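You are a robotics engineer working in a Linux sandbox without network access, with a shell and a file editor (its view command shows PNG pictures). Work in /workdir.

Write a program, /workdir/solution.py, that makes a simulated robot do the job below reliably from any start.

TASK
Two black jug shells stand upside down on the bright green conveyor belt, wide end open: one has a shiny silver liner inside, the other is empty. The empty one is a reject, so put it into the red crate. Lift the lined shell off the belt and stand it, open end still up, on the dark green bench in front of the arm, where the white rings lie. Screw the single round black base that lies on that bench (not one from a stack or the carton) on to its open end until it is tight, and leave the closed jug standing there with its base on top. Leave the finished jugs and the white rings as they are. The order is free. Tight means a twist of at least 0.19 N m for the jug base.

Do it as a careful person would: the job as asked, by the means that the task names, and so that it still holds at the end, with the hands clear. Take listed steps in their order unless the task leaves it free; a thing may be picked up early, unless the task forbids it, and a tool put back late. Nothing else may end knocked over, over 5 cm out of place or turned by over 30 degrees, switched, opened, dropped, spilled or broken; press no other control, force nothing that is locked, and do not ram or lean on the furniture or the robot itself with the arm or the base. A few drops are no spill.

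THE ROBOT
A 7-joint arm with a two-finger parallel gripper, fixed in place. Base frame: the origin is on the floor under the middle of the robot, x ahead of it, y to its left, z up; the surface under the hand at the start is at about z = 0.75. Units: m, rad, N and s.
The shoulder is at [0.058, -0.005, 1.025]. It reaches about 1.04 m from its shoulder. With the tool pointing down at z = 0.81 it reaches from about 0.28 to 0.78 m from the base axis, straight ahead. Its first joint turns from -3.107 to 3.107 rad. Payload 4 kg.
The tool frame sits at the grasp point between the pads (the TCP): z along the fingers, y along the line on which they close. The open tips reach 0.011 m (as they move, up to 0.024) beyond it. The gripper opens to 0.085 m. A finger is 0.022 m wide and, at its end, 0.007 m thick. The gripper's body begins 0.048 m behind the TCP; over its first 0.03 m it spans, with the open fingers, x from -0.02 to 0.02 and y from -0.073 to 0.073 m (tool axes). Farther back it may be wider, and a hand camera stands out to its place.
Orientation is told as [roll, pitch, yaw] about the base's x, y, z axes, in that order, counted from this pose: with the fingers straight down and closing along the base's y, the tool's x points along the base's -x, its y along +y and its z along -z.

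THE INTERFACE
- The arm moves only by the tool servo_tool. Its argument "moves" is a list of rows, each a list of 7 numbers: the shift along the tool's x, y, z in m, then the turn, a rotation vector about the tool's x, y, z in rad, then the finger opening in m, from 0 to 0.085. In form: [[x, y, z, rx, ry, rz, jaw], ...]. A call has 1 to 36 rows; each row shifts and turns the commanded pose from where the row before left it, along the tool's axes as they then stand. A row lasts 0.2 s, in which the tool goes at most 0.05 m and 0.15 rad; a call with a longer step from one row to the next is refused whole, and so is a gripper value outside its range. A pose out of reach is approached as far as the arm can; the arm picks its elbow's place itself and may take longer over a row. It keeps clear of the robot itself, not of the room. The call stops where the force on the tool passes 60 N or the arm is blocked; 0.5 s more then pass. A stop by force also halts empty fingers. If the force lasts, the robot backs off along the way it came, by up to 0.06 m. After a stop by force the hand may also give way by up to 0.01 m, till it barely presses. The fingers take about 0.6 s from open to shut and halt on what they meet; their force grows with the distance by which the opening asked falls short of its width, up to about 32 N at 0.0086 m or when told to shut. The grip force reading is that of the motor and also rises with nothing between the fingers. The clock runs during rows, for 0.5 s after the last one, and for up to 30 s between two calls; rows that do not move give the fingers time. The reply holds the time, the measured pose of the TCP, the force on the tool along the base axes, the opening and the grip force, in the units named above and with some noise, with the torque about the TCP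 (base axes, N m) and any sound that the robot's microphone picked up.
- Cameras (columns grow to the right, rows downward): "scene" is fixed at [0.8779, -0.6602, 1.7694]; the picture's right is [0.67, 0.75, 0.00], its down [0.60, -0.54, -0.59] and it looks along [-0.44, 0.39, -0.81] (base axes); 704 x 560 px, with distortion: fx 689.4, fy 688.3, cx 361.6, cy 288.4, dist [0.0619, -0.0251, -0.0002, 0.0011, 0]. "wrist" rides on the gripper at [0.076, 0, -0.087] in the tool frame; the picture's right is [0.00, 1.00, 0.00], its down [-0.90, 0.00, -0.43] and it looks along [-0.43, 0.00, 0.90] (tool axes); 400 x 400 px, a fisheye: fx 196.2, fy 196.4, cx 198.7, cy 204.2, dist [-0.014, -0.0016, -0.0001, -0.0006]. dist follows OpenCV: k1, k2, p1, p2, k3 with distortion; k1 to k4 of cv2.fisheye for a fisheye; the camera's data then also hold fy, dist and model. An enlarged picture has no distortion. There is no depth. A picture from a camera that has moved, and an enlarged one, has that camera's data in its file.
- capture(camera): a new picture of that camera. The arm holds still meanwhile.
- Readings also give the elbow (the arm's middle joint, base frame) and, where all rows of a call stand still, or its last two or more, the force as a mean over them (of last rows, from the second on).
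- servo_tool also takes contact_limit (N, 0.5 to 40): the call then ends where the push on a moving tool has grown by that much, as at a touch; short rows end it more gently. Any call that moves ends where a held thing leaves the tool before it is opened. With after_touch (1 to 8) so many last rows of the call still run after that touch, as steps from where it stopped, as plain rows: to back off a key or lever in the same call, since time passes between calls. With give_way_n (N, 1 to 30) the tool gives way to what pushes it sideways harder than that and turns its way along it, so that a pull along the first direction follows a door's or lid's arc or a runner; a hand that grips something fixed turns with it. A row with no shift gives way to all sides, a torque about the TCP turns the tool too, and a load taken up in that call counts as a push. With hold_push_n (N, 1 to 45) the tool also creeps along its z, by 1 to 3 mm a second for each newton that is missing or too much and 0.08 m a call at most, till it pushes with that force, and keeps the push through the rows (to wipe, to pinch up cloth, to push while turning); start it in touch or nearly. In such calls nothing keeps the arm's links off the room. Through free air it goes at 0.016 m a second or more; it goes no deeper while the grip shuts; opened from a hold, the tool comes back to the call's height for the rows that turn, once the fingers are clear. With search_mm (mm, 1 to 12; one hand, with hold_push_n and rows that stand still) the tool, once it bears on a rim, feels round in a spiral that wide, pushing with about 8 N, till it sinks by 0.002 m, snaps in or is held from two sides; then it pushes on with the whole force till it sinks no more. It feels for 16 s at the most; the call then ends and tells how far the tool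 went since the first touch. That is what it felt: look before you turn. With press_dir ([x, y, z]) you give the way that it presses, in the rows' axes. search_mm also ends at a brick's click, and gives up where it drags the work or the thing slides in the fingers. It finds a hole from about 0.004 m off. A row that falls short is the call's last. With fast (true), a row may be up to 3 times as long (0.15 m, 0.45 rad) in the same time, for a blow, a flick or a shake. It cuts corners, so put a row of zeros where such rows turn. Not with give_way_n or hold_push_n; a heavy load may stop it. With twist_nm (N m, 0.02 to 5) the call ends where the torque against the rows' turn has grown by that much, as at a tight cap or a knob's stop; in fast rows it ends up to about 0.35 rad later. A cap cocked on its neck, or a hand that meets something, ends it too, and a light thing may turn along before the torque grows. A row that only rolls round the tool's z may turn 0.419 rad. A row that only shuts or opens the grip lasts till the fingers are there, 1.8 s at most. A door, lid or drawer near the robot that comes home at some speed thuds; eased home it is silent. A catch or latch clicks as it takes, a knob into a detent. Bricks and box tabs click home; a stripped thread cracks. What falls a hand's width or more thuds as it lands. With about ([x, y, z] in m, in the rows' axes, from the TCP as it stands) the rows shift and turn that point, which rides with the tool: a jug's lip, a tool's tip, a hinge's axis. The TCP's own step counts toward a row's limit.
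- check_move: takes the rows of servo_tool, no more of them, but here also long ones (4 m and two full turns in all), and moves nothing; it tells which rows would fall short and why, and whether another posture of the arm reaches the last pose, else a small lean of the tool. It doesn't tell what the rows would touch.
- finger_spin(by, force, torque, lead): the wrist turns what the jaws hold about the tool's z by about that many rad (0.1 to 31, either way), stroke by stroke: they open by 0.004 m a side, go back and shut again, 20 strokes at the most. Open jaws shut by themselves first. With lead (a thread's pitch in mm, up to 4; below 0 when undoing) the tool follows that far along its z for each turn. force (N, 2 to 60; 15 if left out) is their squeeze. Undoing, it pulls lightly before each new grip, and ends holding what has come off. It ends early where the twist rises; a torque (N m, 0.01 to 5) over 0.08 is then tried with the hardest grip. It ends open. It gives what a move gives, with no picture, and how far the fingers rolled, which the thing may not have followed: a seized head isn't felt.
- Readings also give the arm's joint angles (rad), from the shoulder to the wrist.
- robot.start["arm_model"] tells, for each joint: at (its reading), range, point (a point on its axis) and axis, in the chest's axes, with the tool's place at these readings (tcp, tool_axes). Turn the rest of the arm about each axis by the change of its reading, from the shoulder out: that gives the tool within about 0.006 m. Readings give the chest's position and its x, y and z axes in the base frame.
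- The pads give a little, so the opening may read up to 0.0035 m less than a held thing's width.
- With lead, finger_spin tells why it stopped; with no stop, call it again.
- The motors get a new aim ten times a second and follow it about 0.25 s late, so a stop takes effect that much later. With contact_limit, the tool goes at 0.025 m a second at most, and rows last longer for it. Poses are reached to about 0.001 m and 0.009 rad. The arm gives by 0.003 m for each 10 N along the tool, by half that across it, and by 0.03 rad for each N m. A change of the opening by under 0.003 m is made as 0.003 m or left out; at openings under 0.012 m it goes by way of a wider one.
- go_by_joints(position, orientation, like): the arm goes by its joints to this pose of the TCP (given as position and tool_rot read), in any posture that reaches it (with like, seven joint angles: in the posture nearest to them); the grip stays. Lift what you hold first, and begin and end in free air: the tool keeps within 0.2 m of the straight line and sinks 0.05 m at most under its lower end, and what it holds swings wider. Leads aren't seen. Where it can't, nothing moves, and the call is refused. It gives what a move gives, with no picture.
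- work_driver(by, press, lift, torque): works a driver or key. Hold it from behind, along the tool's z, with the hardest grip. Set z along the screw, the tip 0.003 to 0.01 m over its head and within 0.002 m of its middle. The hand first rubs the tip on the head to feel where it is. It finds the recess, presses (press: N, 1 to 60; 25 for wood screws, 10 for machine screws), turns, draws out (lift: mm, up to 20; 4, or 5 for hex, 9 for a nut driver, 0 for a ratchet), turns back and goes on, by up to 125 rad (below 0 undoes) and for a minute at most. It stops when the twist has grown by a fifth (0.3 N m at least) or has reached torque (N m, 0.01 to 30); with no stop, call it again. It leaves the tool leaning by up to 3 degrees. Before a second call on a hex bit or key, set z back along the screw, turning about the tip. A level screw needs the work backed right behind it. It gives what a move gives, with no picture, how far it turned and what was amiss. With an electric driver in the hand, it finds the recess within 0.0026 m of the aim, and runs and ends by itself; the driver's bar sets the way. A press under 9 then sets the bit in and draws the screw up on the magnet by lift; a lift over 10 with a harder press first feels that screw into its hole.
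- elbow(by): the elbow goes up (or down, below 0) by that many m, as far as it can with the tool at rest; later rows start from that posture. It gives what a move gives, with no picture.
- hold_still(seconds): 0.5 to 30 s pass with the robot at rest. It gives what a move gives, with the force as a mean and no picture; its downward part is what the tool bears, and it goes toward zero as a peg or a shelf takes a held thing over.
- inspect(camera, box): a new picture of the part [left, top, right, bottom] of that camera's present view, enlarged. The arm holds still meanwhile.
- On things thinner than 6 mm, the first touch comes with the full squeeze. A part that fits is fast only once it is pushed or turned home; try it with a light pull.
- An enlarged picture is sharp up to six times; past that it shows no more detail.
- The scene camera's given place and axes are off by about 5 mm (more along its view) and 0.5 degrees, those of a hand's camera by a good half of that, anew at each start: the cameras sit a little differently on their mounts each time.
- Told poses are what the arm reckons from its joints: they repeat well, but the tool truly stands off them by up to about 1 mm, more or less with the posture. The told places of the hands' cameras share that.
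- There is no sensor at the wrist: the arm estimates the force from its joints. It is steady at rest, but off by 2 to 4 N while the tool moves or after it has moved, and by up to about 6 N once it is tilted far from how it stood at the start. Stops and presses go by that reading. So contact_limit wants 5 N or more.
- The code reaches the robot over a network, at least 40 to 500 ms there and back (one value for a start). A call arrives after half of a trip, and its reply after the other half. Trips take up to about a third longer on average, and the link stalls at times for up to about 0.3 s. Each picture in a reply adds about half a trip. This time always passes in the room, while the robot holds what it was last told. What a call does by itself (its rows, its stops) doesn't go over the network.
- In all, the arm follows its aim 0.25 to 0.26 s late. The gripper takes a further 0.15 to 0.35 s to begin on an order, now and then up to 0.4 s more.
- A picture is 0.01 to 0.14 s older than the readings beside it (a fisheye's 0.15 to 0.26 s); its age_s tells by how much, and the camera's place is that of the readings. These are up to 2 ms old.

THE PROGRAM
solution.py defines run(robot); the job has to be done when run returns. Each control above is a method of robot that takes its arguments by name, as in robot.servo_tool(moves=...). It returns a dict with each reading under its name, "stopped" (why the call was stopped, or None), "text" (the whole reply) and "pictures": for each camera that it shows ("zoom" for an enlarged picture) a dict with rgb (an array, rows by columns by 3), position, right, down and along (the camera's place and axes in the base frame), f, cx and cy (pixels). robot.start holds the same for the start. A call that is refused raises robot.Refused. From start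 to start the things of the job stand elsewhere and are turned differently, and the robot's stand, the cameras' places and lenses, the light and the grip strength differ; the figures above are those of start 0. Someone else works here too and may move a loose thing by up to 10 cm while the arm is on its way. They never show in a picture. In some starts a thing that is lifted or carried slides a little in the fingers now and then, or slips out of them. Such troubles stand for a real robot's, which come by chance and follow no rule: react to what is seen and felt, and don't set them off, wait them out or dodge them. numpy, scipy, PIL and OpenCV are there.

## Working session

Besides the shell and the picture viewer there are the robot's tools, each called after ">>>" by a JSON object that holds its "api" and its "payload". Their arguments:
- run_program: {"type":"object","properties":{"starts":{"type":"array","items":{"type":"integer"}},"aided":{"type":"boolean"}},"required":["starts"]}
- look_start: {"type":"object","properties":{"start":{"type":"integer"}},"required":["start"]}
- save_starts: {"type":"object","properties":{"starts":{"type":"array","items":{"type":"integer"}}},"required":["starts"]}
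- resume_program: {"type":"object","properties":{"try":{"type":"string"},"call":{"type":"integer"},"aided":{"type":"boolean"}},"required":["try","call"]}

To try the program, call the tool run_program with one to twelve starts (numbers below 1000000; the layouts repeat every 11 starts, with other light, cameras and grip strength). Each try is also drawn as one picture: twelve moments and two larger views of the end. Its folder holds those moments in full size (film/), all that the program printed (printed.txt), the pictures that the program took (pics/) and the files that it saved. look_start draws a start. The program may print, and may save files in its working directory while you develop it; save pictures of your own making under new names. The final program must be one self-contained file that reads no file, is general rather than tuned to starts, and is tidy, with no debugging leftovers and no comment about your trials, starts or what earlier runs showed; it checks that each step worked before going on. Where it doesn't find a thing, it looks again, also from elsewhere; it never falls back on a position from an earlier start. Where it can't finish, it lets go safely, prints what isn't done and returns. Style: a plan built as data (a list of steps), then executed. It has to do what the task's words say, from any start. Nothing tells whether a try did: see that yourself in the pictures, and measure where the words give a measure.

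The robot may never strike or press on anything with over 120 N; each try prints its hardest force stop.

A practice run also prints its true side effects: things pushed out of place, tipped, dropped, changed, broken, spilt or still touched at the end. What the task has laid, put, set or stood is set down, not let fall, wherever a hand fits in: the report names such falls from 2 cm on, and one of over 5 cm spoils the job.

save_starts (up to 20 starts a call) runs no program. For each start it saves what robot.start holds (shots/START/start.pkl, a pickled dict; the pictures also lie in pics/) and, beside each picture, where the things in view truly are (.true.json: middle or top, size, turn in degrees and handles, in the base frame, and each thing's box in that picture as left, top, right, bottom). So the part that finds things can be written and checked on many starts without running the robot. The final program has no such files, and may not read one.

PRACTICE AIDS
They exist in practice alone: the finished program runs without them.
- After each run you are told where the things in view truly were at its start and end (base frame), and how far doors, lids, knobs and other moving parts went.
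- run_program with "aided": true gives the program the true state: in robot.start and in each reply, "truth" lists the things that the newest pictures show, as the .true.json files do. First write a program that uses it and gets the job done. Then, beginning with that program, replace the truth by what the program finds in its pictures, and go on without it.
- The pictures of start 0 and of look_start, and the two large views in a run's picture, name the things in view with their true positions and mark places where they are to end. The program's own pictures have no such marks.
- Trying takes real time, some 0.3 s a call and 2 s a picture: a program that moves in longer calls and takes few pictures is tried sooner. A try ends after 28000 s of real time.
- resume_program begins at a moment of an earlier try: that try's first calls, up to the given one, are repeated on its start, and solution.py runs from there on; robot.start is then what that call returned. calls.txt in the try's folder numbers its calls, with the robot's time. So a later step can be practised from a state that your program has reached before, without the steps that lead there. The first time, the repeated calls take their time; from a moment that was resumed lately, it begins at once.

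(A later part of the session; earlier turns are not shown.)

View /workdir/runs/057_start163/film.png

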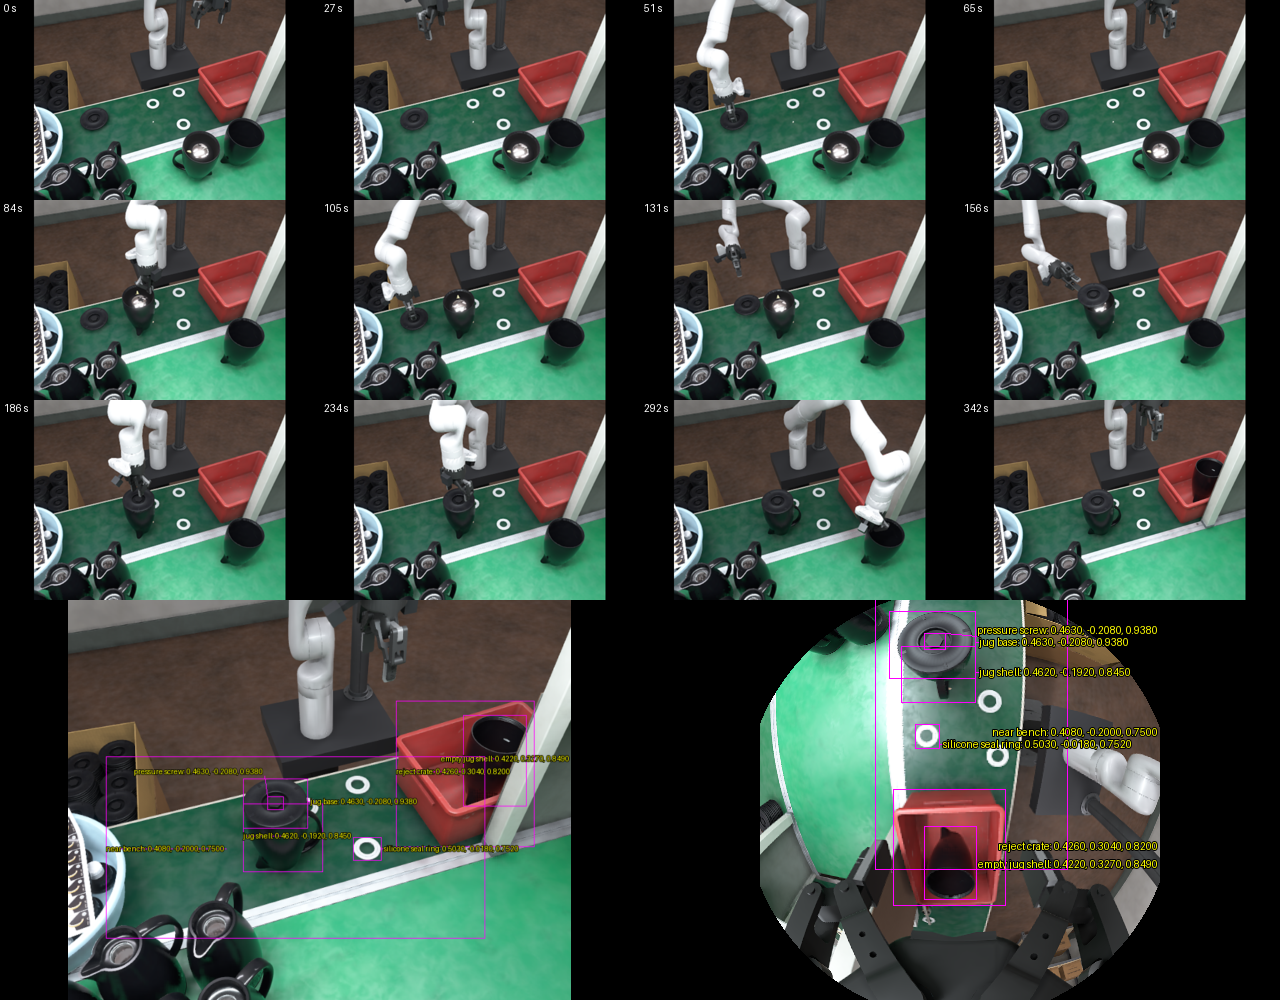

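```bash
cd /workdir && sed -n 461,900p solution.py
```

```text
    radii, heights = SHELL_PROFILE[2:-1].T
    flank = np.arcsin(np.clip((radii + np.gradient(radii, heights) * (along - heights)) / distance, -1, 1))
    end = np.linspace(0.8, np.pi - 0.8, 5)
    angles = np.hstack([flank, np.pi - flank, np.sign(along) * end, np.sign(SHELL_HEIGHT - along) * end])
    radii = np.r_[radii + margin, radii + margin, np.repeat(SHELL_PROFILE[[0, -1], 0], len(end))]
    heights = np.r_[heights, heights, np.repeat([-margin, SHELL_HEIGHT + margin], len(end))]
    out, _ = spokes(side / distance, np.cross(side / distance, axis), angles)
    return neck[:, None] + heights[:, None] * axis[:, None] + radii[:, None] * out


def fallen_likeness(views, rows, margin):
    """How much of the outline is darker inside than outside, for each row."""
    total, count = 0, 0
    for view in views:
        inner, inner_seen = view.colours(fallen_outline(rows, view.eye, -margin))
        outer, outer_seen = view.colours(fallen_outline(rows, view.eye, margin))
        seen = inner_seen & outer_seen
        total, count = total + (seen * np.tanh((outer - inner)[..., 1] / 45)).mean(-1), count + seen.mean(-1)
    return total / np.maximum(count, 0.65 * len(views))


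def fit_fallen(views, guesses):
    """The neck and the direction of a fallen shell near one of the guesses, or None."""
    for margin, spans in (0.01, [0.04, 0.04, 0.001, 0.4]), (0.002, [0.008, 0.008, 0.004, 0.08]):
        guesses = np.array([best_values(lambda rows: fallen_likeness(views, rows, margin), guess, np.array(spans))[0]
                            for guess in guesses])
    scores = fallen_likeness(views, guesses, 0.008)
    return guesses[scores.argmax()] if scores.max() > 0.63 else None


def find_fallen(views, places):
    """Search the places for a fallen shell, and fit the best match both ways round."""
    necks = at(places, BELT_Z + FALLEN_NECK).reshape(-1, 3)
    rows = [np.column_stack([necks, np.full(len(necks), turn)]) for turn in np.radians(np.arange(0, 360, 15))]
    best = np.vstack(rows)[np.hstack([fallen_likeness(views, some, 0.018) for some in rows]).argmax()]
    return fit_fallen(views, [best, best + [*SHELL_HEIGHT * unit(best[3]), 0.0, np.pi]])


def fallen_handle(fallen, side, margin):
    """Points along a fallen shell's handle, moved outwards by a margin."""
    x, y, z = fallen_axes(fallen[3]).T
    out = np.cos(FALLEN_ROLL) * side * y - np.sin(FALLEN_ROLL) * z
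    return fallen[:3] + HANDLE_PROFILE @ np.array([out, x]) + margin * out


def handle_side(views, fallen):
    """1 if the handle lies on the side of the fallen shell's y axis, else -1."""
    def darkness(side):
        points = np.array([fallen_handle(fallen, side, margin) for margin in (0.002, 0.02)])
        return np.mean([[-2, 1] @ shade(view.colours(points)[0]) for view in views])

    return max((1, -1), key=darkness)


# ---------------------------------------------------------------- the arm

class Arm:
    """Moves in base coordinates on top of servo_tool, and keeps the last readings."""

    def __init__(self, robot):
        self.robot = robot
        self.reading = robot.start
        self.jaw = WIDE_JAW
        self.trail = []
        self.hub = np.array(robot.start["arm_model"]["point"][0][:2])

    @property
    def place(self):
        return np.array(self.reading["position"])

    @property
    def axes(self):
        return Rotation.from_euler("xyz", self.reading["tool_rot"]).as_matrix() @ pointing_down(np.pi)

    @property
    def opening(self):
        return self.reading["opening"]

    @property
    def is_shut(self):
        return self.opening < 0.0015

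    @property
    def is_twisted(self):
        """Whether the upper arm has wound round its own length, which takes the first joint near its limit."""
        return abs(self.reading["joint angles"][2]) > 1.5

    @property
    def roll(self):
        last_joint = self.reading["joint angles"][6]
        return last_joint + wrap(self.attitude(self.place, self.axes)[0] - last_joint)

    def heading(self, place):
        return bearing(np.asarray(place)[..., :2] - self.hub)

    def reach(self, place):
        return norm(np.asarray(place)[..., :2] - self.hub)

    def out(self, heading, reach, z):
        return at(self.hub + reach * unit(heading), z)

    def attitude(self, place, axes):
        """The tool's roll from the middle of the wrist's range and its two tilts, as the arm sees them at a place."""
        local = turned(-self.heading(place) * UP) @ axes
        tilt = np.cross(-UP, local[:, 2])
        tilt *= np.arctan2(norm(tilt), -local[2, 2]) / (norm(tilt) + 1e-12)
        return np.array([bearing(turned(-tilt) @ local[:, 0]), *tilt[:2]])

    def axes_for(self, place, roll, tilt_x=0.0, tilt_y=0.0):
        return turned(self.heading(place) * UP) @ turned([tilt_x, tilt_y, 0.0]) @ pointing_down(roll)

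    def stretch(self, place, axes):
        """How far the wrist is from the shoulder at a pose."""
        return norm(place - HAND_LENGTH * axes[:, 2] - at(self.hub, SHOULDER_Z))

    def reaching(self, place, axes):
        """These axes, with the fingers leaning outwards as far as it takes to reach a place."""
        for lean in np.linspace(0.0, 0.5, 11):
            leaning = turned(lean * at(unit(self.heading(place) - np.pi / 2), 0.0)) @ axes
            if self.stretch(place, leaning) < FULL_STRETCH:
                return leaning
        raise Trouble("the place is out of reach")

    def ceiling(self, place, axes):
        """How high the tool gets over a place, with these axes."""
        wrist = at(place, 0.0) - HAND_LENGTH * axes[:, 2]
        return SHOULDER_Z + np.sqrt(max(FULL_STRETCH ** 2 - self.reach(wrist) ** 2, 0)) - wrist[2]

    def arc(self, place, attitude, end_place, end_attitude, step=0.04):
        """Poses on the way round the arm's own axis, within the wrist's range."""
        a = np.array([self.heading(place), self.reach(place), place[2], *attitude])
        b = np.array([self.heading(end_place), self.reach(end_place), end_place[2], *end_attitude])
        way = b - a
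        count = max(norm([way[0] * max(a[1], b[1]), *way[1:3]]) / step, norm([way[0] + way[3], *way[4:]]) / 0.135)
        poses = []
        for values in np.linspace(a, b, int(count) + 2):
            poses.append((self.out(*values[:3]), self.axes_for(self.out(*values[:3]), *values[3:])))
        return poses

    def servo(self, rows, **options):
        """Run rows of shifts and turns; gives why they were stopped, if they were."""
        for first in range(0, len(rows), 36):
            moves = [[*map(float, row), float(self.jaw)] for row in rows[first:first + 36]]
            self.reading = self.robot.servo_tool(moves=moves, **options)
            if self.reading["stopped"]:
                break
        return self.reading["stopped"]

    def follow(self, poses, step, **options):
        """Go through the poses (place, axes) in straight lines; gives why it stopped, if it did."""
        rows, place, axes = [], self.place, self.axes
        for next_place, next_axes in poses:
            shift, spin = next_place - place, Rotation.from_matrix(axes.T @ next_axes).as_rotvec()
            count = int(max(norm(shift) / step, norm(spin) / 0.145)) + 1
            rows += [[*(shift @ axes @ turned(spin * i / count) / count), *(spin / count)] for i in range(count)]
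            place, axes = next_place, next_axes
        return self.servo(rows, **options)

    def travel(self, poses, step=0.04):
        """Follow poses through free air, and keep those that were passed."""
        stopped = self.follow(poses, step)
        self.trail += poses[:np.argmin([norm(p - self.place) for p, _ in poses])] if stopped else poses
        if stopped:
            raise (Trouble if "left the tool" in stopped else Blocked)(stopped.split(";")[0])

    def move(self, place, axes=None, step=0.04, within=0.003):
        """Go straight to a pose, and correct until it is reached."""
        axes = self.axes if axes is None else axes
        for _ in range(4):
            self.travel([(place, axes)], step)
            if norm(self.place - place) < within:
                return
        if norm(self.place - place) > 0.005:
            raise Trouble("the arm does not reach the place")

    def rise(self, z, step=0.04):
        z = min(z, self.ceiling(self.place, self.axes))
        if self.place[2] < z - 0.003:
            self.move(at(self.place, z), step=step)

    def swing(self, place, axes, height=CLEAR_Z, step=0.04):
        """Go to a pose, no lower than a height unless the way is short; wide turns are made close to the arm's axis."""
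        start, end = self.place, place
        if norm(end[:2] - start[:2]) > 0.03:
            start, end = at(start, max(start[2], height)), at(end, max(end[2], height))
        stops = [(start, [self.roll, *self.attitude(start, self.axes)[1:]]), (end, self.attitude(end, axes))]
        if abs(self.heading(end) - self.heading(start)) > 0.15 and max(self.reach(start), self.reach(end)) > 0.5:
            stops[1:1] = [(self.out(self.heading(p), min(self.reach(p), FREE_REACH), max(p[2], TURNING_Z)), attitude)
                          for p, attitude in stops]
        lowest = min(self.place[2], place[2])
        poses = [(at(p, min(p[2], max(self.ceiling(p, a), lowest))), a)
                 for first, second in zip(stops, stops[1:]) for p, a in self.arc(*first, *second, step)]
        self.travel(poses + [(place, axes)], step)
        if norm(self.place - place) > 0.008:
            raise Trouble("the arm does not reach the place")

    def feel(self, place, axes=None, step=0.002, limit=7.0):
        """Go slowly to a pose; gives whether something was touched on the way."""
        return bool(self.follow([(place, self.axes if axes is None else axes)], step, contact_limit=limit))

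    def spin(self, angle, step, **options):
        """Turn about the tool's own axis, clockwise from above for a positive angle."""
        count = int(abs(angle) / step) + 1
        return self.servo([[0, 0, 0, 0, 0, angle / count]] * count, **options)

    def set_jaw(self, opening):
        self.jaw = opening
        self.servo([np.zeros(6)] * 2)

    def ease_off(self):
        """Draw the open fingers back along their own length."""
        for _ in range(2):
            if not self.servo([[0, 0, -0.005, 0, 0, 0]] * 8):
                break


# ---------------------------------------------------------------- looking

class Job:
    """The robot, and what it has found out so far."""

    def __init__(self, robot):
        self.robot = robot
        self.arm = Arm(robot)
        self.camera_shift = np.zeros(3)
        self.places = {}
        self.first_places = {}
        self.crate = None
        self.bench = None
        self.ledge = None
        self.hold = None
        self.loose_height = None

    def look(self):
        """A picture from the wrist, once the arm has settled."""
        self.arm.reading = self.robot.hold_still(seconds=0.5)
        axes = self.arm.axes
        picture = self.robot.capture(camera="wrist")["pictures"]["wrist"]
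        return View(picture, (axes, self.arm.opening), axes @ self.camera_shift)

    def look_at_scene(self):
        return View(self.robot.capture(camera="scene")["pictures"]["scene"])

    def look_round(self, headings, reach=0.36):
        """Pictures from high up, in these directions from the arm's own axis."""
        arm, views = self.arm, []
        if abs(headings[0] - arm.heading(arm.place)) > abs(headings[-1] - arm.heading(arm.place)):
            headings = headings[::-1]
        for heading in headings:
            place = arm.out(heading, reach, SURVEY_Z)
            arm.swing(place, arm.axes_for(place, -np.pi / 2))
            views.append(self.look())
        return views

    def look_towards(self, place, aside=0.2):
        return self.look_round([self.arm.heading(place) + aside])[0]


def sight_base(view, guess):
    """The middle of the level base's flange near a guess, or None."""
    for place, _ in find_bases([view], grid_round(guess, 0.2, 0.002), guess[2], 0.3):
        centre, share = fit_circle(view, place, guess[2], BASE_RADIUS, rising_edge)
        if share > 0.3:
            return centre
    return None


def sight_rim(view, guess):
    """The middle of the rim of a standing shell near a guess, or None."""
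    for place, _ in find_rims([view], grid_round(guess, 0.16, 0.002), guess[2], 0.3):
        centre, share = fit_circle(view, place, guess[2], RIM_RADIUS, light_line)
        if share > 0.25 and norm(place - guess[:2]) < 0.085:
            return centre
    return None


def shell_name(views, rim):
    shine = liner_shine(views, rim)
    return None if shine is None else LINED if shine > 0.3 else EMPTY


def is_on_bench(job, place):
    if job.bench is None:
        return norm(place - job.first_places[BASE][:2]) < 0.15
    places, room = job.bench
    return ndimage.binary_fill_holes(room > 0)[norm(places - place) < 0.03].any()


def candidates(job, name, views):
    """Where the views show the loose base or a standing shell of that name, round the place where it was last."""
    last = job.places[name]
    places, z = grid_round(last, 0.33, 0.003), last[2]
    if name == BASE:
        return [at(place, z) for place, _ in find_bases(views, places, z, 0.45) if is_on_bench(job, place)]
    rims = [at(place, z) for place, _ in find_rims(views, places, z, 0.45)]
    return [rim for rim in rims
            if shell_name(views, rim) == name and (name == LINED or norm(rim - job.places[LINED]) > 0.11)]


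def search(job, name):
    """Look from high up for a thing that is not where it was."""
    views = []
    for aside in (0.25, 0.65, -0.15):
        views.append(job.look_towards(job.places[name], aside))
        found = candidates(job, name, views)
        if found:
            return found[0]
    raise Trouble(f"the {name} is not to be seen")


def home_in(job, name, go_near, sight):
    """Go near a thing and look, until it is where it was expected; gives its middle."""
    for _ in range(4):
        guess = job.places[name]
        go_near(guess)
        centre = sight(job.look(), guess)
        job.places[name] = search(job, name) if centre is None else at(centre, guess[2])
        if centre is not None and norm(job.places[name] - guess) < 0.015:
            return centre
    raise Trouble(f"the {name} cannot be pinned down")


def look_down_on(job, name, roll, sight):
    """The middle of a thing, seen with the open hand close over it."""
    arm = job.arm
    arm.jaw = WIDE_JAW
    return home_in(job, name, lambda place: arm.swing(place + 0.045 * UP, arm.axes_for(place, roll)), sight)


# ---------------------------------------------------------------- holding things

def take_hold(job, name, centre, upright, widths):
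    """Shut the fingers on a thing whose top is at centre, and which stands upright when the tool has those axes."""
    arm = job.arm
    arm.set_jaw(0.0)
    if not widths[0] < arm.opening < widths[1]:
        raise Trouble(f"the fingers have not got hold of the {name}")
    job.hold = Hold(name, (centre - arm.place) @ arm.axes, arm.attitude(centre, upright))
    arm.trail = [(arm.place, arm.axes)]


def held_centre(job):
    return job.arm.place + job.arm.axes @ job.hold.offset


def hold_pose(job, centre):
    """The tool's pose that puts the middle of the held thing's top at centre."""
    axes = job.arm.axes_for(centre, *job.hold.attitude)
    return centre - axes @ job.hold.offset, axes


def check_hold(job):
    if job.arm.is_shut:
        raise Trouble(f"the {job.hold.name} has slipped out of the fingers")


def let_go(job):
    """Take what the hand still holds back the way it came, or note where it was lost; then lift hand and elbow."""
    arm, hold = job.arm, job.hold
    if hold and not arm.is_shut:
        first, way_back = arm.trail[0], arm.trail[:0:-1]
        if not (way_back and arm.follow(way_back, 0.02)):
            arm.feel(*first)
    if hold:
        job.places[hold.name], job.hold = at(held_centre(job), job.first_places[hold.name][2]), None
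    arm.set_jaw(min(WIDE_JAW, max(PINCH_JAW, arm.opening + 0.004)))
    arm.ease_off()
    arm.rise(CLEAR_Z, 0.02)
    arm.reading = job.robot.elbow(by=0.15)


# ---------------------------------------------------------------- handling the shells

def pinch_pose(arm, rim):
    """Where to pinch a standing shell's wall: near the arm if that is in reach, else from the side, leaning."""
    for around, lean in PINCHES:
        axes = arm.axes_for(rim, around - np.pi / 2) @ turned([0.0, lean, 0.0])
        wall = rim + RIM_RADIUS * axes[:, 1]
        if arm.stretch(wall + 0.05 * UP, axes) < FULL_STRETCH:
            return wall, axes
    raise Trouble("the shell is out of reach")


def lift_shell(job, name):
    """Pinch a standing shell by its wall and lift it just clear."""
    arm = job.arm
    arm.jaw = PINCH_JAW

    def go_near(rim):
        wall, axes = pinch_pose(arm, rim)
        arm.swing(wall + 0.05 * axes[:, 2] / axes[2, 2] - 0.015 * axes[:, 0], axes)

    rim = home_in(job, name, go_near, sight_rim)
    rim[2] = np.clip(rim[2] - 0.001, BENCH_Z + SHELL_HEIGHT, BELT_Z + SHELL_HEIGHT + 0.01)
    axes = arm.axes
    wall = rim + RIM_RADIUS * axes[:, 1]
    depth = 0.002 if name == LINED else max(0.03 - 0.043 * axes[2, 0], 0.002)
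    arm.move(wall + 0.035 * UP)
    arm.feel(wall - depth * UP, step=0.005, limit=9.0)
    if arm.place[2] > wall[2] + 0.008:
        raise Trouble("the fingers met the shell's rim")
    take_hold(job, name, rim, axes, (0.0015, 0.014))
    arm.rise(arm.place[2] + CARRY_LIFT, 0.005)
    guess = held_centre(job)
    centre, share = fit_circle(job.look(), guess, guess[2], RIM_RADIUS, light_line)
    if share > 0.3 and centre[2] < guess[2] - 0.01:
        raise Trouble(f"the {name} has slid down in the fingers")


def release_shell(job, top):
    check_hold(job)
    job.places[job.hold.name], job.hold = top, None
    job.arm.set_jaw(PINCH_JAW)
    job.arm.rise(CLEAR_Z, 0.02)


def set_shell_down(job, top):
    """Lower the held shell until it stands with its top there, and let go of it."""
    arm = job.arm
    place, axes = hold_pose(job, top)
    if arm.place[2] < place[2] + 0.04 or not arm.feel(place + 0.02 * UP, axes, step=0.005):
        arm.feel(place - 0.003 * UP, axes)
    if arm.place[2] > place[2] + 0.05:
        raise Trouble("the shell did not get down")
    release_shell(job, top)


def free_spot(job):
    """The freest place on the bench near the base, with room for the hand left beside the base and the ledge."""
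    places, room = job.bench
    from_base, from_ledge = norm(places - job.places[BASE][:2]), norm(places - job.ledge.place[:2])
    room = 0.9 * np.minimum(room, np.minimum(from_base - 0.115, from_ledge - 0.1)) + 0.1 * room
    room *= (from_base < 0.3) & (np.abs(job.arm.reach(places) - 0.45) < 0.1)
    if room.max() < 0.06:
        raise Trouble("there is no room on the bench")
    return places[np.unravel_index(room.argmax(), room.shape)]


def shell_is_in_crate(job):
    centre, turn = job.crate
```

```bash
cd /workdir && sed -n 901,1345p solution.py
```

```text
    floor = centre + grid(0.04 - CRATE_HALF, CRATE_HALF - 0.04, 0.004) @ turned(-turn * UP)[:2, :2]
    rgb, seen = job.look_towards(centre).colours(at(floor, BENCH_Z))
    return np.mean(is_black(rgb) & seen) > 0.1


# ---------------------------------------------------------------- standing a fallen shell up

def measure_fallen(job, fallen):
    """How a fallen shell lies, seen from close above; leaves the hand turned along it."""
    arm = job.arm
    facing = arm.heading(fallen) + wrap(fallen[3] - arm.heading(fallen) + 0.5, np.pi) - 0.5
    place = at(fallen[:2] + SHELL_HEIGHT / 2 * (unit(fallen[3]) - unit(facing)), OVER_FALLEN_Z)
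    arm.jaw = WIDE_JAW
    arm.swing(place, arm.reaching(place, pointing_down(facing)))
    fallen = fit_fallen([job.look()], [fallen])
    if fallen is None:
        raise Trouble("the fallen shell cannot be pinned down")
    return fallen


def drag_by_handle(job, fallen, side, goal):
    """Drag the fallen shell's handle to a goal, and turn the shell broadside to the arm; gives how it then lies."""
    arm = job.arm
    bar = fallen_handle(fallen, side, 0.003)[4]
    axes = turned(-side * HANDLE_LEAN * at(unit(fallen[3]), 0.0)) @ pointing_down(bearing(arm.axes[:, 0]))
    axes = arm.reaching(at(bar, OVER_FALLEN_Z), axes)
    turn = wrap(arm.heading(goal) - np.pi / 2 - 0.15 - fallen[3])
    arm.jaw = PINCH_JAW
    arm.swing(bar - 0.07 * axes[:, 2], axes, OVER_FALLEN_Z, 0.02)
    arm.feel(bar - 0.02 * axes[:, 2], axes, step=0.003)
    take_hold(job, EMPTY, bar, axes, (0.004, 0.02))
    arm.move(at(goal, arm.place[2] + 0.004), turned(turn * UP) @ axes, step=0.01)
    release_shell(job, goal)
    return np.array([*at(goal, bar[2]) + turned(turn * UP) @ (fallen[:3] - bar), fallen[3] + turn])


def raise_by_rim(job, fallen, side, goal):
    """Pinch the fallen shell's wall at its wide end, and raise that end to a goal while the neck stays low."""
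    arm, (x, y, _) = job.arm, fallen_axes(fallen[3]).T
    rim, axes = fallen[:3] + SHELL_HEIGHT * x, pointing_down(fallen[3] + np.pi) @ turned([0.0, RIM_LEAN, 0.0])
    wall, stages = rim + side * RIM_RADIUS * y, []
    for part in np.linspace(0, 1, 20):
        pitch = FALLEN_TILT + part * (np.pi / 2 - FALLEN_TILT)
        height = BELT_Z + 0.005 + SHELL_HEIGHT * np.sin(pitch) + FALLEN_NECK * np.cos(pitch)
        swivel = turned(0.8 * part ** 3 * UP)
        stages.append((at(rim + part * (goal - rim), height), swivel @ turned((FALLEN_TILT - pitch) * y) @ axes))
    arm.jaw = PINCH_JAW
    arm.swing(wall - 0.06 * axes[:, 2], axes, OVER_FALLEN_Z)
    arm.move(wall + 0.035 * x, axes, step=0.01)
    arm.feel(wall - 0.002 * x, axes, step=0.003)
    take_hold(job, EMPTY, rim, axes, (0.0015, 0.014))
    arm.travel([(centre - pose @ job.hold.offset, pose) for centre, pose in stages])
    job.hold = job.hold._replace(attitude=arm.attitude(goal, arm.axes))
    set_shell_down(job, goal)


def recover_shell(job):
    """Find the empty shell again after a miss; if it has fallen, stand it up where the lined shell has left room."""
    arm, last = job.arm, job.places[EMPTY]
    heading, reach = arm.heading(job.first_places[LINED]), arm.reach(job.first_places[LINED])
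    arm.jaw = WIDE_JAW
    views = job.look_round(arm.heading(last) + np.array([-0.25, 0.0, 0.25]), FREE_REACH)
    standing = candidates(job, EMPTY, views)
    if standing:
        job.places[EMPTY] = standing[0]
        return
    fallen = find_fallen(views, grid_round(last, 0.33, 0.015))
    if fallen is not None:
        side = handle_side(views, fallen)
        fallen = drag_by_handle(job, measure_fallen(job, fallen), side, arm.out(heading + 0.2, reach - 0.06, last[2]))
        raise_by_rim(job, measure_fallen(job, fallen), side, arm.out(heading + 0.03, reach - 0.04, last[2]))


# ---------------------------------------------------------------- handling the base

def measure_base(job, guess, roll, span):
    """The middle and the axes of the base, from two looks; None if it is not within span of the guess."""
    arm, views = job.arm, []
    arm.jaw = WIDE_JAW
    for turn in np.clip(roll, -2, 2) + np.array([0.6, -0.6]) * (1 if arm.roll > roll else -1):
        arm.swing(guess + 0.065 * UP, arm.axes_for(guess, turn))
        views.append(job.look())
    centre, axes, clearness = fit_base(views, guess, span)
    if clearness < 0.4:
        return None
    job.places[BASE] = centre
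    return Pose(centre, turned(bearing(axes[:, 0]) * UP) if norm(axes[:2, 2]) < 0.05 else axes)


def flange_height(job, pose):
    """How high the base sits over the lined shell's rim; infinite unless it sits level on it."""
    if pose is None or pose.axes[2, 2] < np.cos(0.06) or norm(pose.place - job.places[LINED]) > 0.015:
        return np.inf
    job.places[LINED] = at(pose.place, BENCH_Z + SHELL_HEIGHT)
    return pose.place[2] - job.places[LINED][2]


def look_on_shell(job):
    return measure_base(job, job.places[LINED] + 0.008 * UP, job.arm.roll, 0.06)


def find_base_on_bench(job):
    """Find the base again, and set the shell up anew if it has fallen or stands too close to the base."""
    rim = sight_rim(job.look(), job.places[LINED])
    job.places[BASE] = at(job.places[BASE], BENCH_Z + FLANGE_HEIGHT)
    job.places[BASE] = search(job, BASE)
    if rim is None or norm(rim[:2] - job.places[BASE][:2]) < 0.125:
        stand_shell_on_bench(job, 0)


def take_screw(job, pose, roll, width):
    """Take the base by the screw in its middle. This hold is shallow, and good for short low moves only."""
    arm, normal = job.arm, pose.axes[:, 2]
    axes = max((pose.axes @ pointing_down((k + 0.5) * np.pi / 3) for k in range(6)),
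               key=lambda option: option[:, 0] @ arm.axes_for(pose.place, roll)[:, 0])
    arm.jaw = width + 0.004
    for aside in (0.0, 0.0012, -0.0012, 0.0024, -0.0024):
        grip = pose.place + aside * axes[:, 1] + SCREW_GRIP * normal
        arm.move(grip + 0.009 * normal, axes, within=0.0008)
        arm.feel(grip - 0.001 * normal, axes, step=0.001)
        if (arm.place - grip) @ normal < 0.002:
            break
        arm.move(grip + 0.009 * normal, axes)
    else:
        raise Trouble("the fingers do not get down beside the base's screw")
    take_hold(job, BASE, pose.place, pointing_down(bearing(axes[:, 0])), (width - 0.004, width + 0.003))
    job.hold = job.hold._replace(offset=job.hold.offset * [1, 0, 1])


def release_base(job, gap):
    check_hold(job)
    job.places[BASE], job.hold = held_centre(job), None
    job.arm.set_jaw(job.arm.opening + gap)
    job.arm.ease_off()


def slide_base_to_ledge(job):
    """Slide the base till it juts out over the bench's edge; gives whether it lies upside down."""
    arm, guess = job.arm, job.places[BASE]
    roll = np.clip(wrap(bearing(guess - job.places[LINED]) - arm.heading(guess)), -1.8, 1.8)
    pose = measure_base(job, guess, roll, 0.03)
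    upturned = pose is None
    if upturned:
        flange = sight_base(job.look(), guess)
        if flange is None or norm(flange - guess) > 0.03 or flange[2] > BENCH_Z + FLANGE_HEIGHT - 0.004:
            raise Trouble("the base is not where it was")
        pose = Pose(at(flange, BENCH_Z + FLANGE_HEIGHT), np.eye(3))
    take_screw(job, pose, roll, PAD_WIDTH if upturned else HEXAGON_WIDTH)
    arm.move(at(job.ledge.place - arm.axes @ job.hold.offset, arm.place[2] + 0.001), step=0.01)
    release_base(job, 0.004)
    return upturned


def pinch_base(job, upturned):
    """Pinch the jutting base deeply with a level hand, and lift it the right way up."""
    arm, centre, inward = job.arm, job.places[BASE], job.ledge.axes[:, 2]
    grip = at(centre, BENCH_Z + BASE_HEIGHT / 2) + (PINCH_DEPTH - BASE_RADIUS - tip_length(BASE_HEIGHT)) * inward
    before, high = grip - 0.045 * inward, BENCH_Z + 0.15
    arm.jaw = LEVEL_JAW
    arm.travel([(at(arm.place, CLEAR_Z), arm.axes), (at(before, 0.96), job.ledge.axes)])
    quarter = np.sign(arm.reading["joint angles"][6]) * np.pi / 2
    turns = [job.ledge.axes @ turned(k * quarter * UP) for k in range(3 if upturned else 1)]
    arm.travel([(at(before, high), axes) for axes in turns])
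    found = find_bases([job.look()], grid_round(centre, 0.15, 0.002), centre[2], 0.3)
    if not any(norm(place - centre[:2]) < 0.025 for place, _ in found):
        raise Trouble("the base is not where it was")
    arm.move(before, turns[-1], step=0.025)
    arm.feel(grip, turns[-1], step=0.004)
    take_hold(job, BASE, centre, turns[0], (BASE_HEIGHT - 0.004, BASE_HEIGHT + 0.004))
    arm.travel([(at(grip, high), axes) for axes in turns[::-1]], 0.025)


def lay_base_on_shell(job):
    """Bring the base from the bench, and lay it on the shell's rim as far in as the lower finger allows."""
    arm = job.arm
    upturned = slide_base_to_ledge(job)
    look_down_on(job, LINED, wrap(bearing(job.ledge.axes[:, 0]) - arm.heading(job.places[LINED])), sight_rim)
    upright, rim = arm.axes, job.places[LINED]
    pinch_base(job, upturned)
    axes = hold_pose(job, rim)[1]
    place = rim + BASE_HEIGHT / 2 * UP - (BASE_RADIUS + tip_length(BASE_HEIGHT) + 0.004) * axes[:, 2]
    arm.travel([(place + at(0.15 * unit(bearing(job.places[BASE] - rim)), SAG_ROOM), axes)], 0.025)
    arm.move(place + SAG_ROOM * UP, axes, step=0.025)
    seen = sight_rim(job.look(), rim)
    if seen is None or norm(seen - rim) > 0.015:
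        raise Trouble("the lined shell is not where it was")
    arm.feel(place + 0.008 * UP, axes, step=0.005)
    arm.feel(place - 0.002 * UP, axes)
    release_base(job, LEVEL_JAW - BASE_HEIGHT)
    arm.travel([(at(arm.place, CLEAR_Z), axes), (at(rim, CLEAR_Z), upright)])


def lower_into_shell(job):
    """Lower the held base on to the shell, feeling round for the opening; gives whether it went in."""
    arm = job.arm
    seat, axes = hold_pose(job, job.places[LINED] + SEATED_FLANGE * UP)
    for aside in 0.002 * np.array([[0, 0], [1, 0], [-1, 0], [0, 1], [0, -1], [0, 0]]):
        arm.move(seat + at(aside, OVER_SEAT), axes, step=0.01, within=0.001)
        arm.feel(seat + at(aside, -0.006), axes)
        check_hold(job)
        if abs(arm.place[2] - seat[2]) < 0.003:
            return True
    return False


def centre_base(job, pose):
    """Shift a base that lies on the shell's rim into the opening; look for the rim anew if it does not go in."""
    arm = job.arm
    height = job.places[LINED][2] + SEATED_FLANGE + OVER_SEAT

    def uncover(rim):
        arm.move(*hold_pose(job, at(rim - 0.04 * arm.axes[:, 0], height)), step=0.01)

    take_screw(job, pose, np.clip(arm.roll, -2, 2), HEXAGON_WIDTH)
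    arm.travel([hold_pose(job, at(pose.place, height))], 0.005)
    if not lower_into_shell(job):
        arm.rise(arm.place[2] + OVER_SEAT / 2)
        home_in(job, LINED, uncover, sight_rim)
        lower_into_shell(job)
    release_base(job, 0.004)


def find_jug(job, roll):
    """The middle of the base that sits on the lined shell."""
    flange = look_down_on(job, BASE, roll, sight_base)
    job.places[LINED] = at(flange, BENCH_Z + SHELL_HEIGHT)
    return flange


def hover_over_base(job, roll):
    """Bring the spread fingertips just over the seated base."""
    flange = find_jug(job, roll)
    job.arm.move(flange + 0.024 * UP, within=0.001)
    return flange


def twist_after(arm, angle, **options):
    arm.spin(angle, 0.1, **options)
    return arm.reading["wrist_torque"][2]


def twist_base(job, push):
    """Turn the base on under a push until the whole jug turns along; gives the twist that it then bears."""
    arm, twists = job.arm, []
    flange = hover_over_base(job, WRIST_RANGE)
    idle = np.mean([twist_after(arm, 0.05) for _ in range(8)])
    arm.feel(flange + 0.01 * UP)
    arm.servo([np.zeros(6)] * 5, hold_push_n=push)
    for _ in range(30):
        twists.append(twist_after(arm, 0.1 if sum(twists[-2:]) > 0.3 else 0.29, hold_push_n=push, twist_nm=0.7) - idle)
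        if arm.roll < -WRIST_RANGE or len(twists) >= 13 and np.mean(twists[-10:]) > SURE_TWIST:
            break
    arm.ease_off()
    return np.mean(twists[-10:])


# ---------------------------------------------------------------- the steps

def take_posture(job, attempt):
    """Elbow up and the wrist in the middle of its range, close to the arm's own axis."""
    arm = job.arm
    heading = float(arm.heading(arm.place))
    place = arm.out(heading, 0.32 + 0.03 * attempt, SURVEY_Z)
    arm.travel([(place, arm.axes)])
    arm.reading = job.robot.go_by_joints(position=place.tolist(), orientation=[0.0, 0.0, wrap(heading + np.pi / 2)],
                                         like=[heading, 0.05, 0.0, 1.35, 0.0, 1.75, -np.pi / 2])
    if arm.reading["stopped"]:
        raise Blocked(arm.reading["stopped"])


def survey(job, attempt):
    """Look over the whole workplace, from other places at each attempt."""
    views = job.look_round(np.arange(-1.4, 0.8, 0.7) + 0.23 * attempt, 0.36 + 0.02 * attempt) + [job.look_at_scene()]
    places = grid(*ROOM_PLAN, 0.003)
    for place, _ in find_rims(views, places, BELT_Z + SHELL_HEIGHT, 0.45)[:2]:
        rim = at(place, BELT_Z + SHELL_HEIGHT)
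        job.places[shell_name(views, rim)] = rim
    for place, _ in find_bases(views, places, BENCH_Z + FLANGE_HEIGHT, 0.5)[:1]:
        job.places[BASE] = at(place, BENCH_Z + FLANGE_HEIGHT)
    job.crate = find_crate(views, grid(*ROOM_PLAN, 0.005)) or job.crate
    job.first_places = dict(job.places)
    if not {LINED, EMPTY, BASE} <= set(job.places) or job.crate is None:
        raise Trouble("not everything is to be seen")


def calibrate_camera(job, attempt):
    """Find how the wrist camera truly sits, from three looks at the base with the hand turned."""
    arm = job.arm
    job.camera_shift = np.zeros(3)
    terms, centres = [], []
    for roll in np.array([0.0, 1.25, 2.5]) - 0.1 * attempt:
        centres.append(look_down_on(job, BASE, roll, sight_base) - (BENCH_Z + FLANGE_HEIGHT) * UP)
        terms.append(np.hstack([np.eye(3)[:, :2], -arm.axes]))
    terms, centres = np.vstack(terms), np.hstack(centres)
    fit = np.linalg.lstsq(terms, centres, rcond=None)[0]
    if np.abs(terms @ fit - centres).max() > 0.001 or norm(fit[2:]) > 0.02:
        raise Trouble("the looks at the base do not agree")
    job.places[BASE] = job.first_places[BASE] = at(fit, BENCH_Z + FLANGE_HEIGHT)
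    job.camera_shift = fit[2:]


def map_bench(job, attempt):
    """Find the bare part of the bench, and a ledge: a place at its edge where a level hand can get at the base."""
    base = job.places[BASE]
    view = job.look_towards((base + job.places[LINED]) / 2, 0.2 * attempt)
    places = grid_round(base, 0.45, 0.003)
    job.bench = places, bench_room(view, places, base)
    nearest, inward = bench_edge(*job.bench, job.arm.hub)
    along = np.cross(at(inward, 0.0), UP)
    along *= np.sign((base[:2] - nearest) @ along[:2])
    place = at(nearest + (BASE_RADIUS - PINCH_DEPTH - EDGE_STRIP - 0.004) * inward, base[2]) + 0.33 * along
    job.ledge = Pose(place, np.column_stack([along, np.cross(at(inward, 0.0), along), at(inward, 0.0)]))
    free_spot(job)


def stand_shell_on_bench(job, attempt):
    """Carry the lined shell low to the bench, with its handle turned out of the base's way."""
    arm, base = job.arm, job.places[BASE]
    rim = at(free_spot(job), BENCH_Z + SHELL_HEIGHT)
    views = [job.look_towards(job.places[LINED]), job.look_at_scene()]
    lift_shell(job, LINED)
    from_base = handle_direction(views, job.places[LINED]) - bearing(base - rim)
    options = [arm.attitude(rim, turned(wrap(side - from_base) * UP) @ arm.axes) for side in (-np.pi / 2, np.pi / 2)]
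    if norm(job.hold.attitude[1:]) < 0.1:
        attitude = min(options, key=lambda option: abs(option[0] - arm.roll) + 9 * (abs(option[0]) > WRIST_RANGE))
        job.hold = job.hold._replace(attitude=attitude)
    arm.move(*hold_pose(job, at(rim, BELT_Z + SHELL_HEIGHT + CARRY_LIFT)), step=0.02)
    set_shell_down(job, rim)
    home_in(job, LINED, lambda rim: arm.move(at(rim - CAMERA_OUT * arm.axes[:, 0], CLEAR_Z)), sight_rim)


def seat_base(job, attempt):
    """Bring the base on to the shell and into its opening; after a miss, go on from where the base is."""
    pose = look_on_shell(job) if attempt else None
    if pose is None:
        if attempt:
            find_base_on_bench(job)
        lay_base_on_shell(job)
        pose = look_on_shell(job)
    if pose and flange_height(job, pose) > SEATED_FLANGE + 0.002:
        centre_base(job, pose)
        pose = look_on_shell(job)
    job.loose_height = flange_height(job, pose)
    if job.loose_height > SEATED_FLANGE + 0.002:
        raise Trouble("the base does not sit level in the shell")


def run_base_down(job, attempt):
    """Spin the base down its thread under a light push; after two misses, turn it back first."""
    arm = job.arm
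    for way in (-1, 1) if attempt == 2 else (1,):
        arm.feel(hover_over_base(job, way * WRIST_RANGE) + 0.01 * UP)
        arm.spin(2 * way * WRIST_RANGE, 0.2, hold_push_n=12)
        arm.ease_off()
    check_jug(job, attempt)


def tighten_base(job, attempt):
    """Twist the base tight, with a harder push at each attempt."""
    if twist_base(job, min(33 + 6 * attempt, 45)) < SURE_TWIST:
        raise Trouble("the base does not bear enough twist")
    check_jug(job, attempt)


def check_jug(job, attempt):
    """See that the base sits level on the standing shell, and lower than it did while loose."""
    if attempt:
        find_jug(job, job.arm.roll)
    height = flange_height(job, look_on_shell(job))
    if height > job.loose_height - 0.0015:
        raise Trouble("the base is not seen drawn down on the standing shell")


def crate_shell(job, attempt):
    """Carry the empty shell low along the belt to open space, then up and round into the crate."""
    arm = job.arm
    start, top = job.first_places[LINED], BENCH_Z + CRATE_HEIGHT + SHELL_HEIGHT + 0.06
    heading, reach = arm.heading(start) + 0.05, arm.reach(start) - 0.06
    if attempt:
        if shell_is_in_crate(job):
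            return
        recover_shell(job)
    lift_shell(job, EMPTY)
    arm.move(*hold_pose(job, arm.out(heading, reach, start[2] + CARRY_LIFT)), step=0.02)
    way = [arm.out(heading, reach - 0.02, top), arm.out(heading + 0.2, FREE_REACH, top),
           arm.out(arm.heading(job.crate[0]), FREE_REACH, top), at(job.crate[0], top)]
    arm.travel([hold_pose(job, place) for place in way], 0.048)
    job.crate = find_crate([job.look()], grid_round(job.crate[0], 0.4, 0.005)) or job.crate
    arm.move(*hold_pose(job, at(job.crate[0], top)))
    set_shell_down(job, at(job.crate[0], BELT_Z + SHELL_HEIGHT))
    if not shell_is_in_crate(job):
        raise Trouble("the shell is not to be seen in the crate")


def stand_clear(job, attempt):
    job.look_towards(job.places[LINED], 0.5)


# ---------------------------------------------------------------- the plan

PLAN = [
    Step("take the working posture", take_posture, 3, []),
    Step("find the shells, the base and the crate", survey, 3, [take_posture]),
    Step("calibrate the wrist camera on the base", calibrate_camera, 4, [survey]),
    Step("find room on the bench", map_bench, 3, [calibrate_camera]),
    Step("stand the lined shell on the bench", stand_shell_on_bench, 6, [map_bench]),
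    Step("set the base on the lined shell", seat_base, 7, [stand_shell_on_bench]),
    Step("run the base down its thread", run_base_down, 4, [seat_base]),
    Step("screw the base tight", tighten_base, 3, [run_base_down]),
    Step("put the empty shell into the crate", crate_shell, 6, [stand_shell_on_bench]),
    Step("see that the closed jug still stands", check_jug, 2, [tighten_base]),
    Step("take the hand clear", stand_clear, 2, [survey]),
]


def execute(job, step):
    """Try a step till it works, letting go safely after each miss; a second knock ends it."""
    knocks = 0
    for attempt in range(step.tries):
        try:
            if step.needs and job.arm.is_twisted:
                take_posture(job, 0)
            step.action(job, attempt)
            return True
        except (Trouble, job.robot.Refused) as trouble:
            print(f"Trying to {step.aim}: {trouble}")
            knocks += isinstance(trouble, Blocked)
        try:
            let_go(job)
        except (Trouble, job.robot.Refused) as trouble:
            print(f"Trying to let go: {trouble}")
        if knocks > 1:
            break
    return False


def run(robot):
    job, done = Job(robot), []
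    for step in PLAN:
        if all(need in done for need in step.needs) and execute(job, step):
            done.append(step.action)
        else:
            print(f"Not done: {step.aim}")
```

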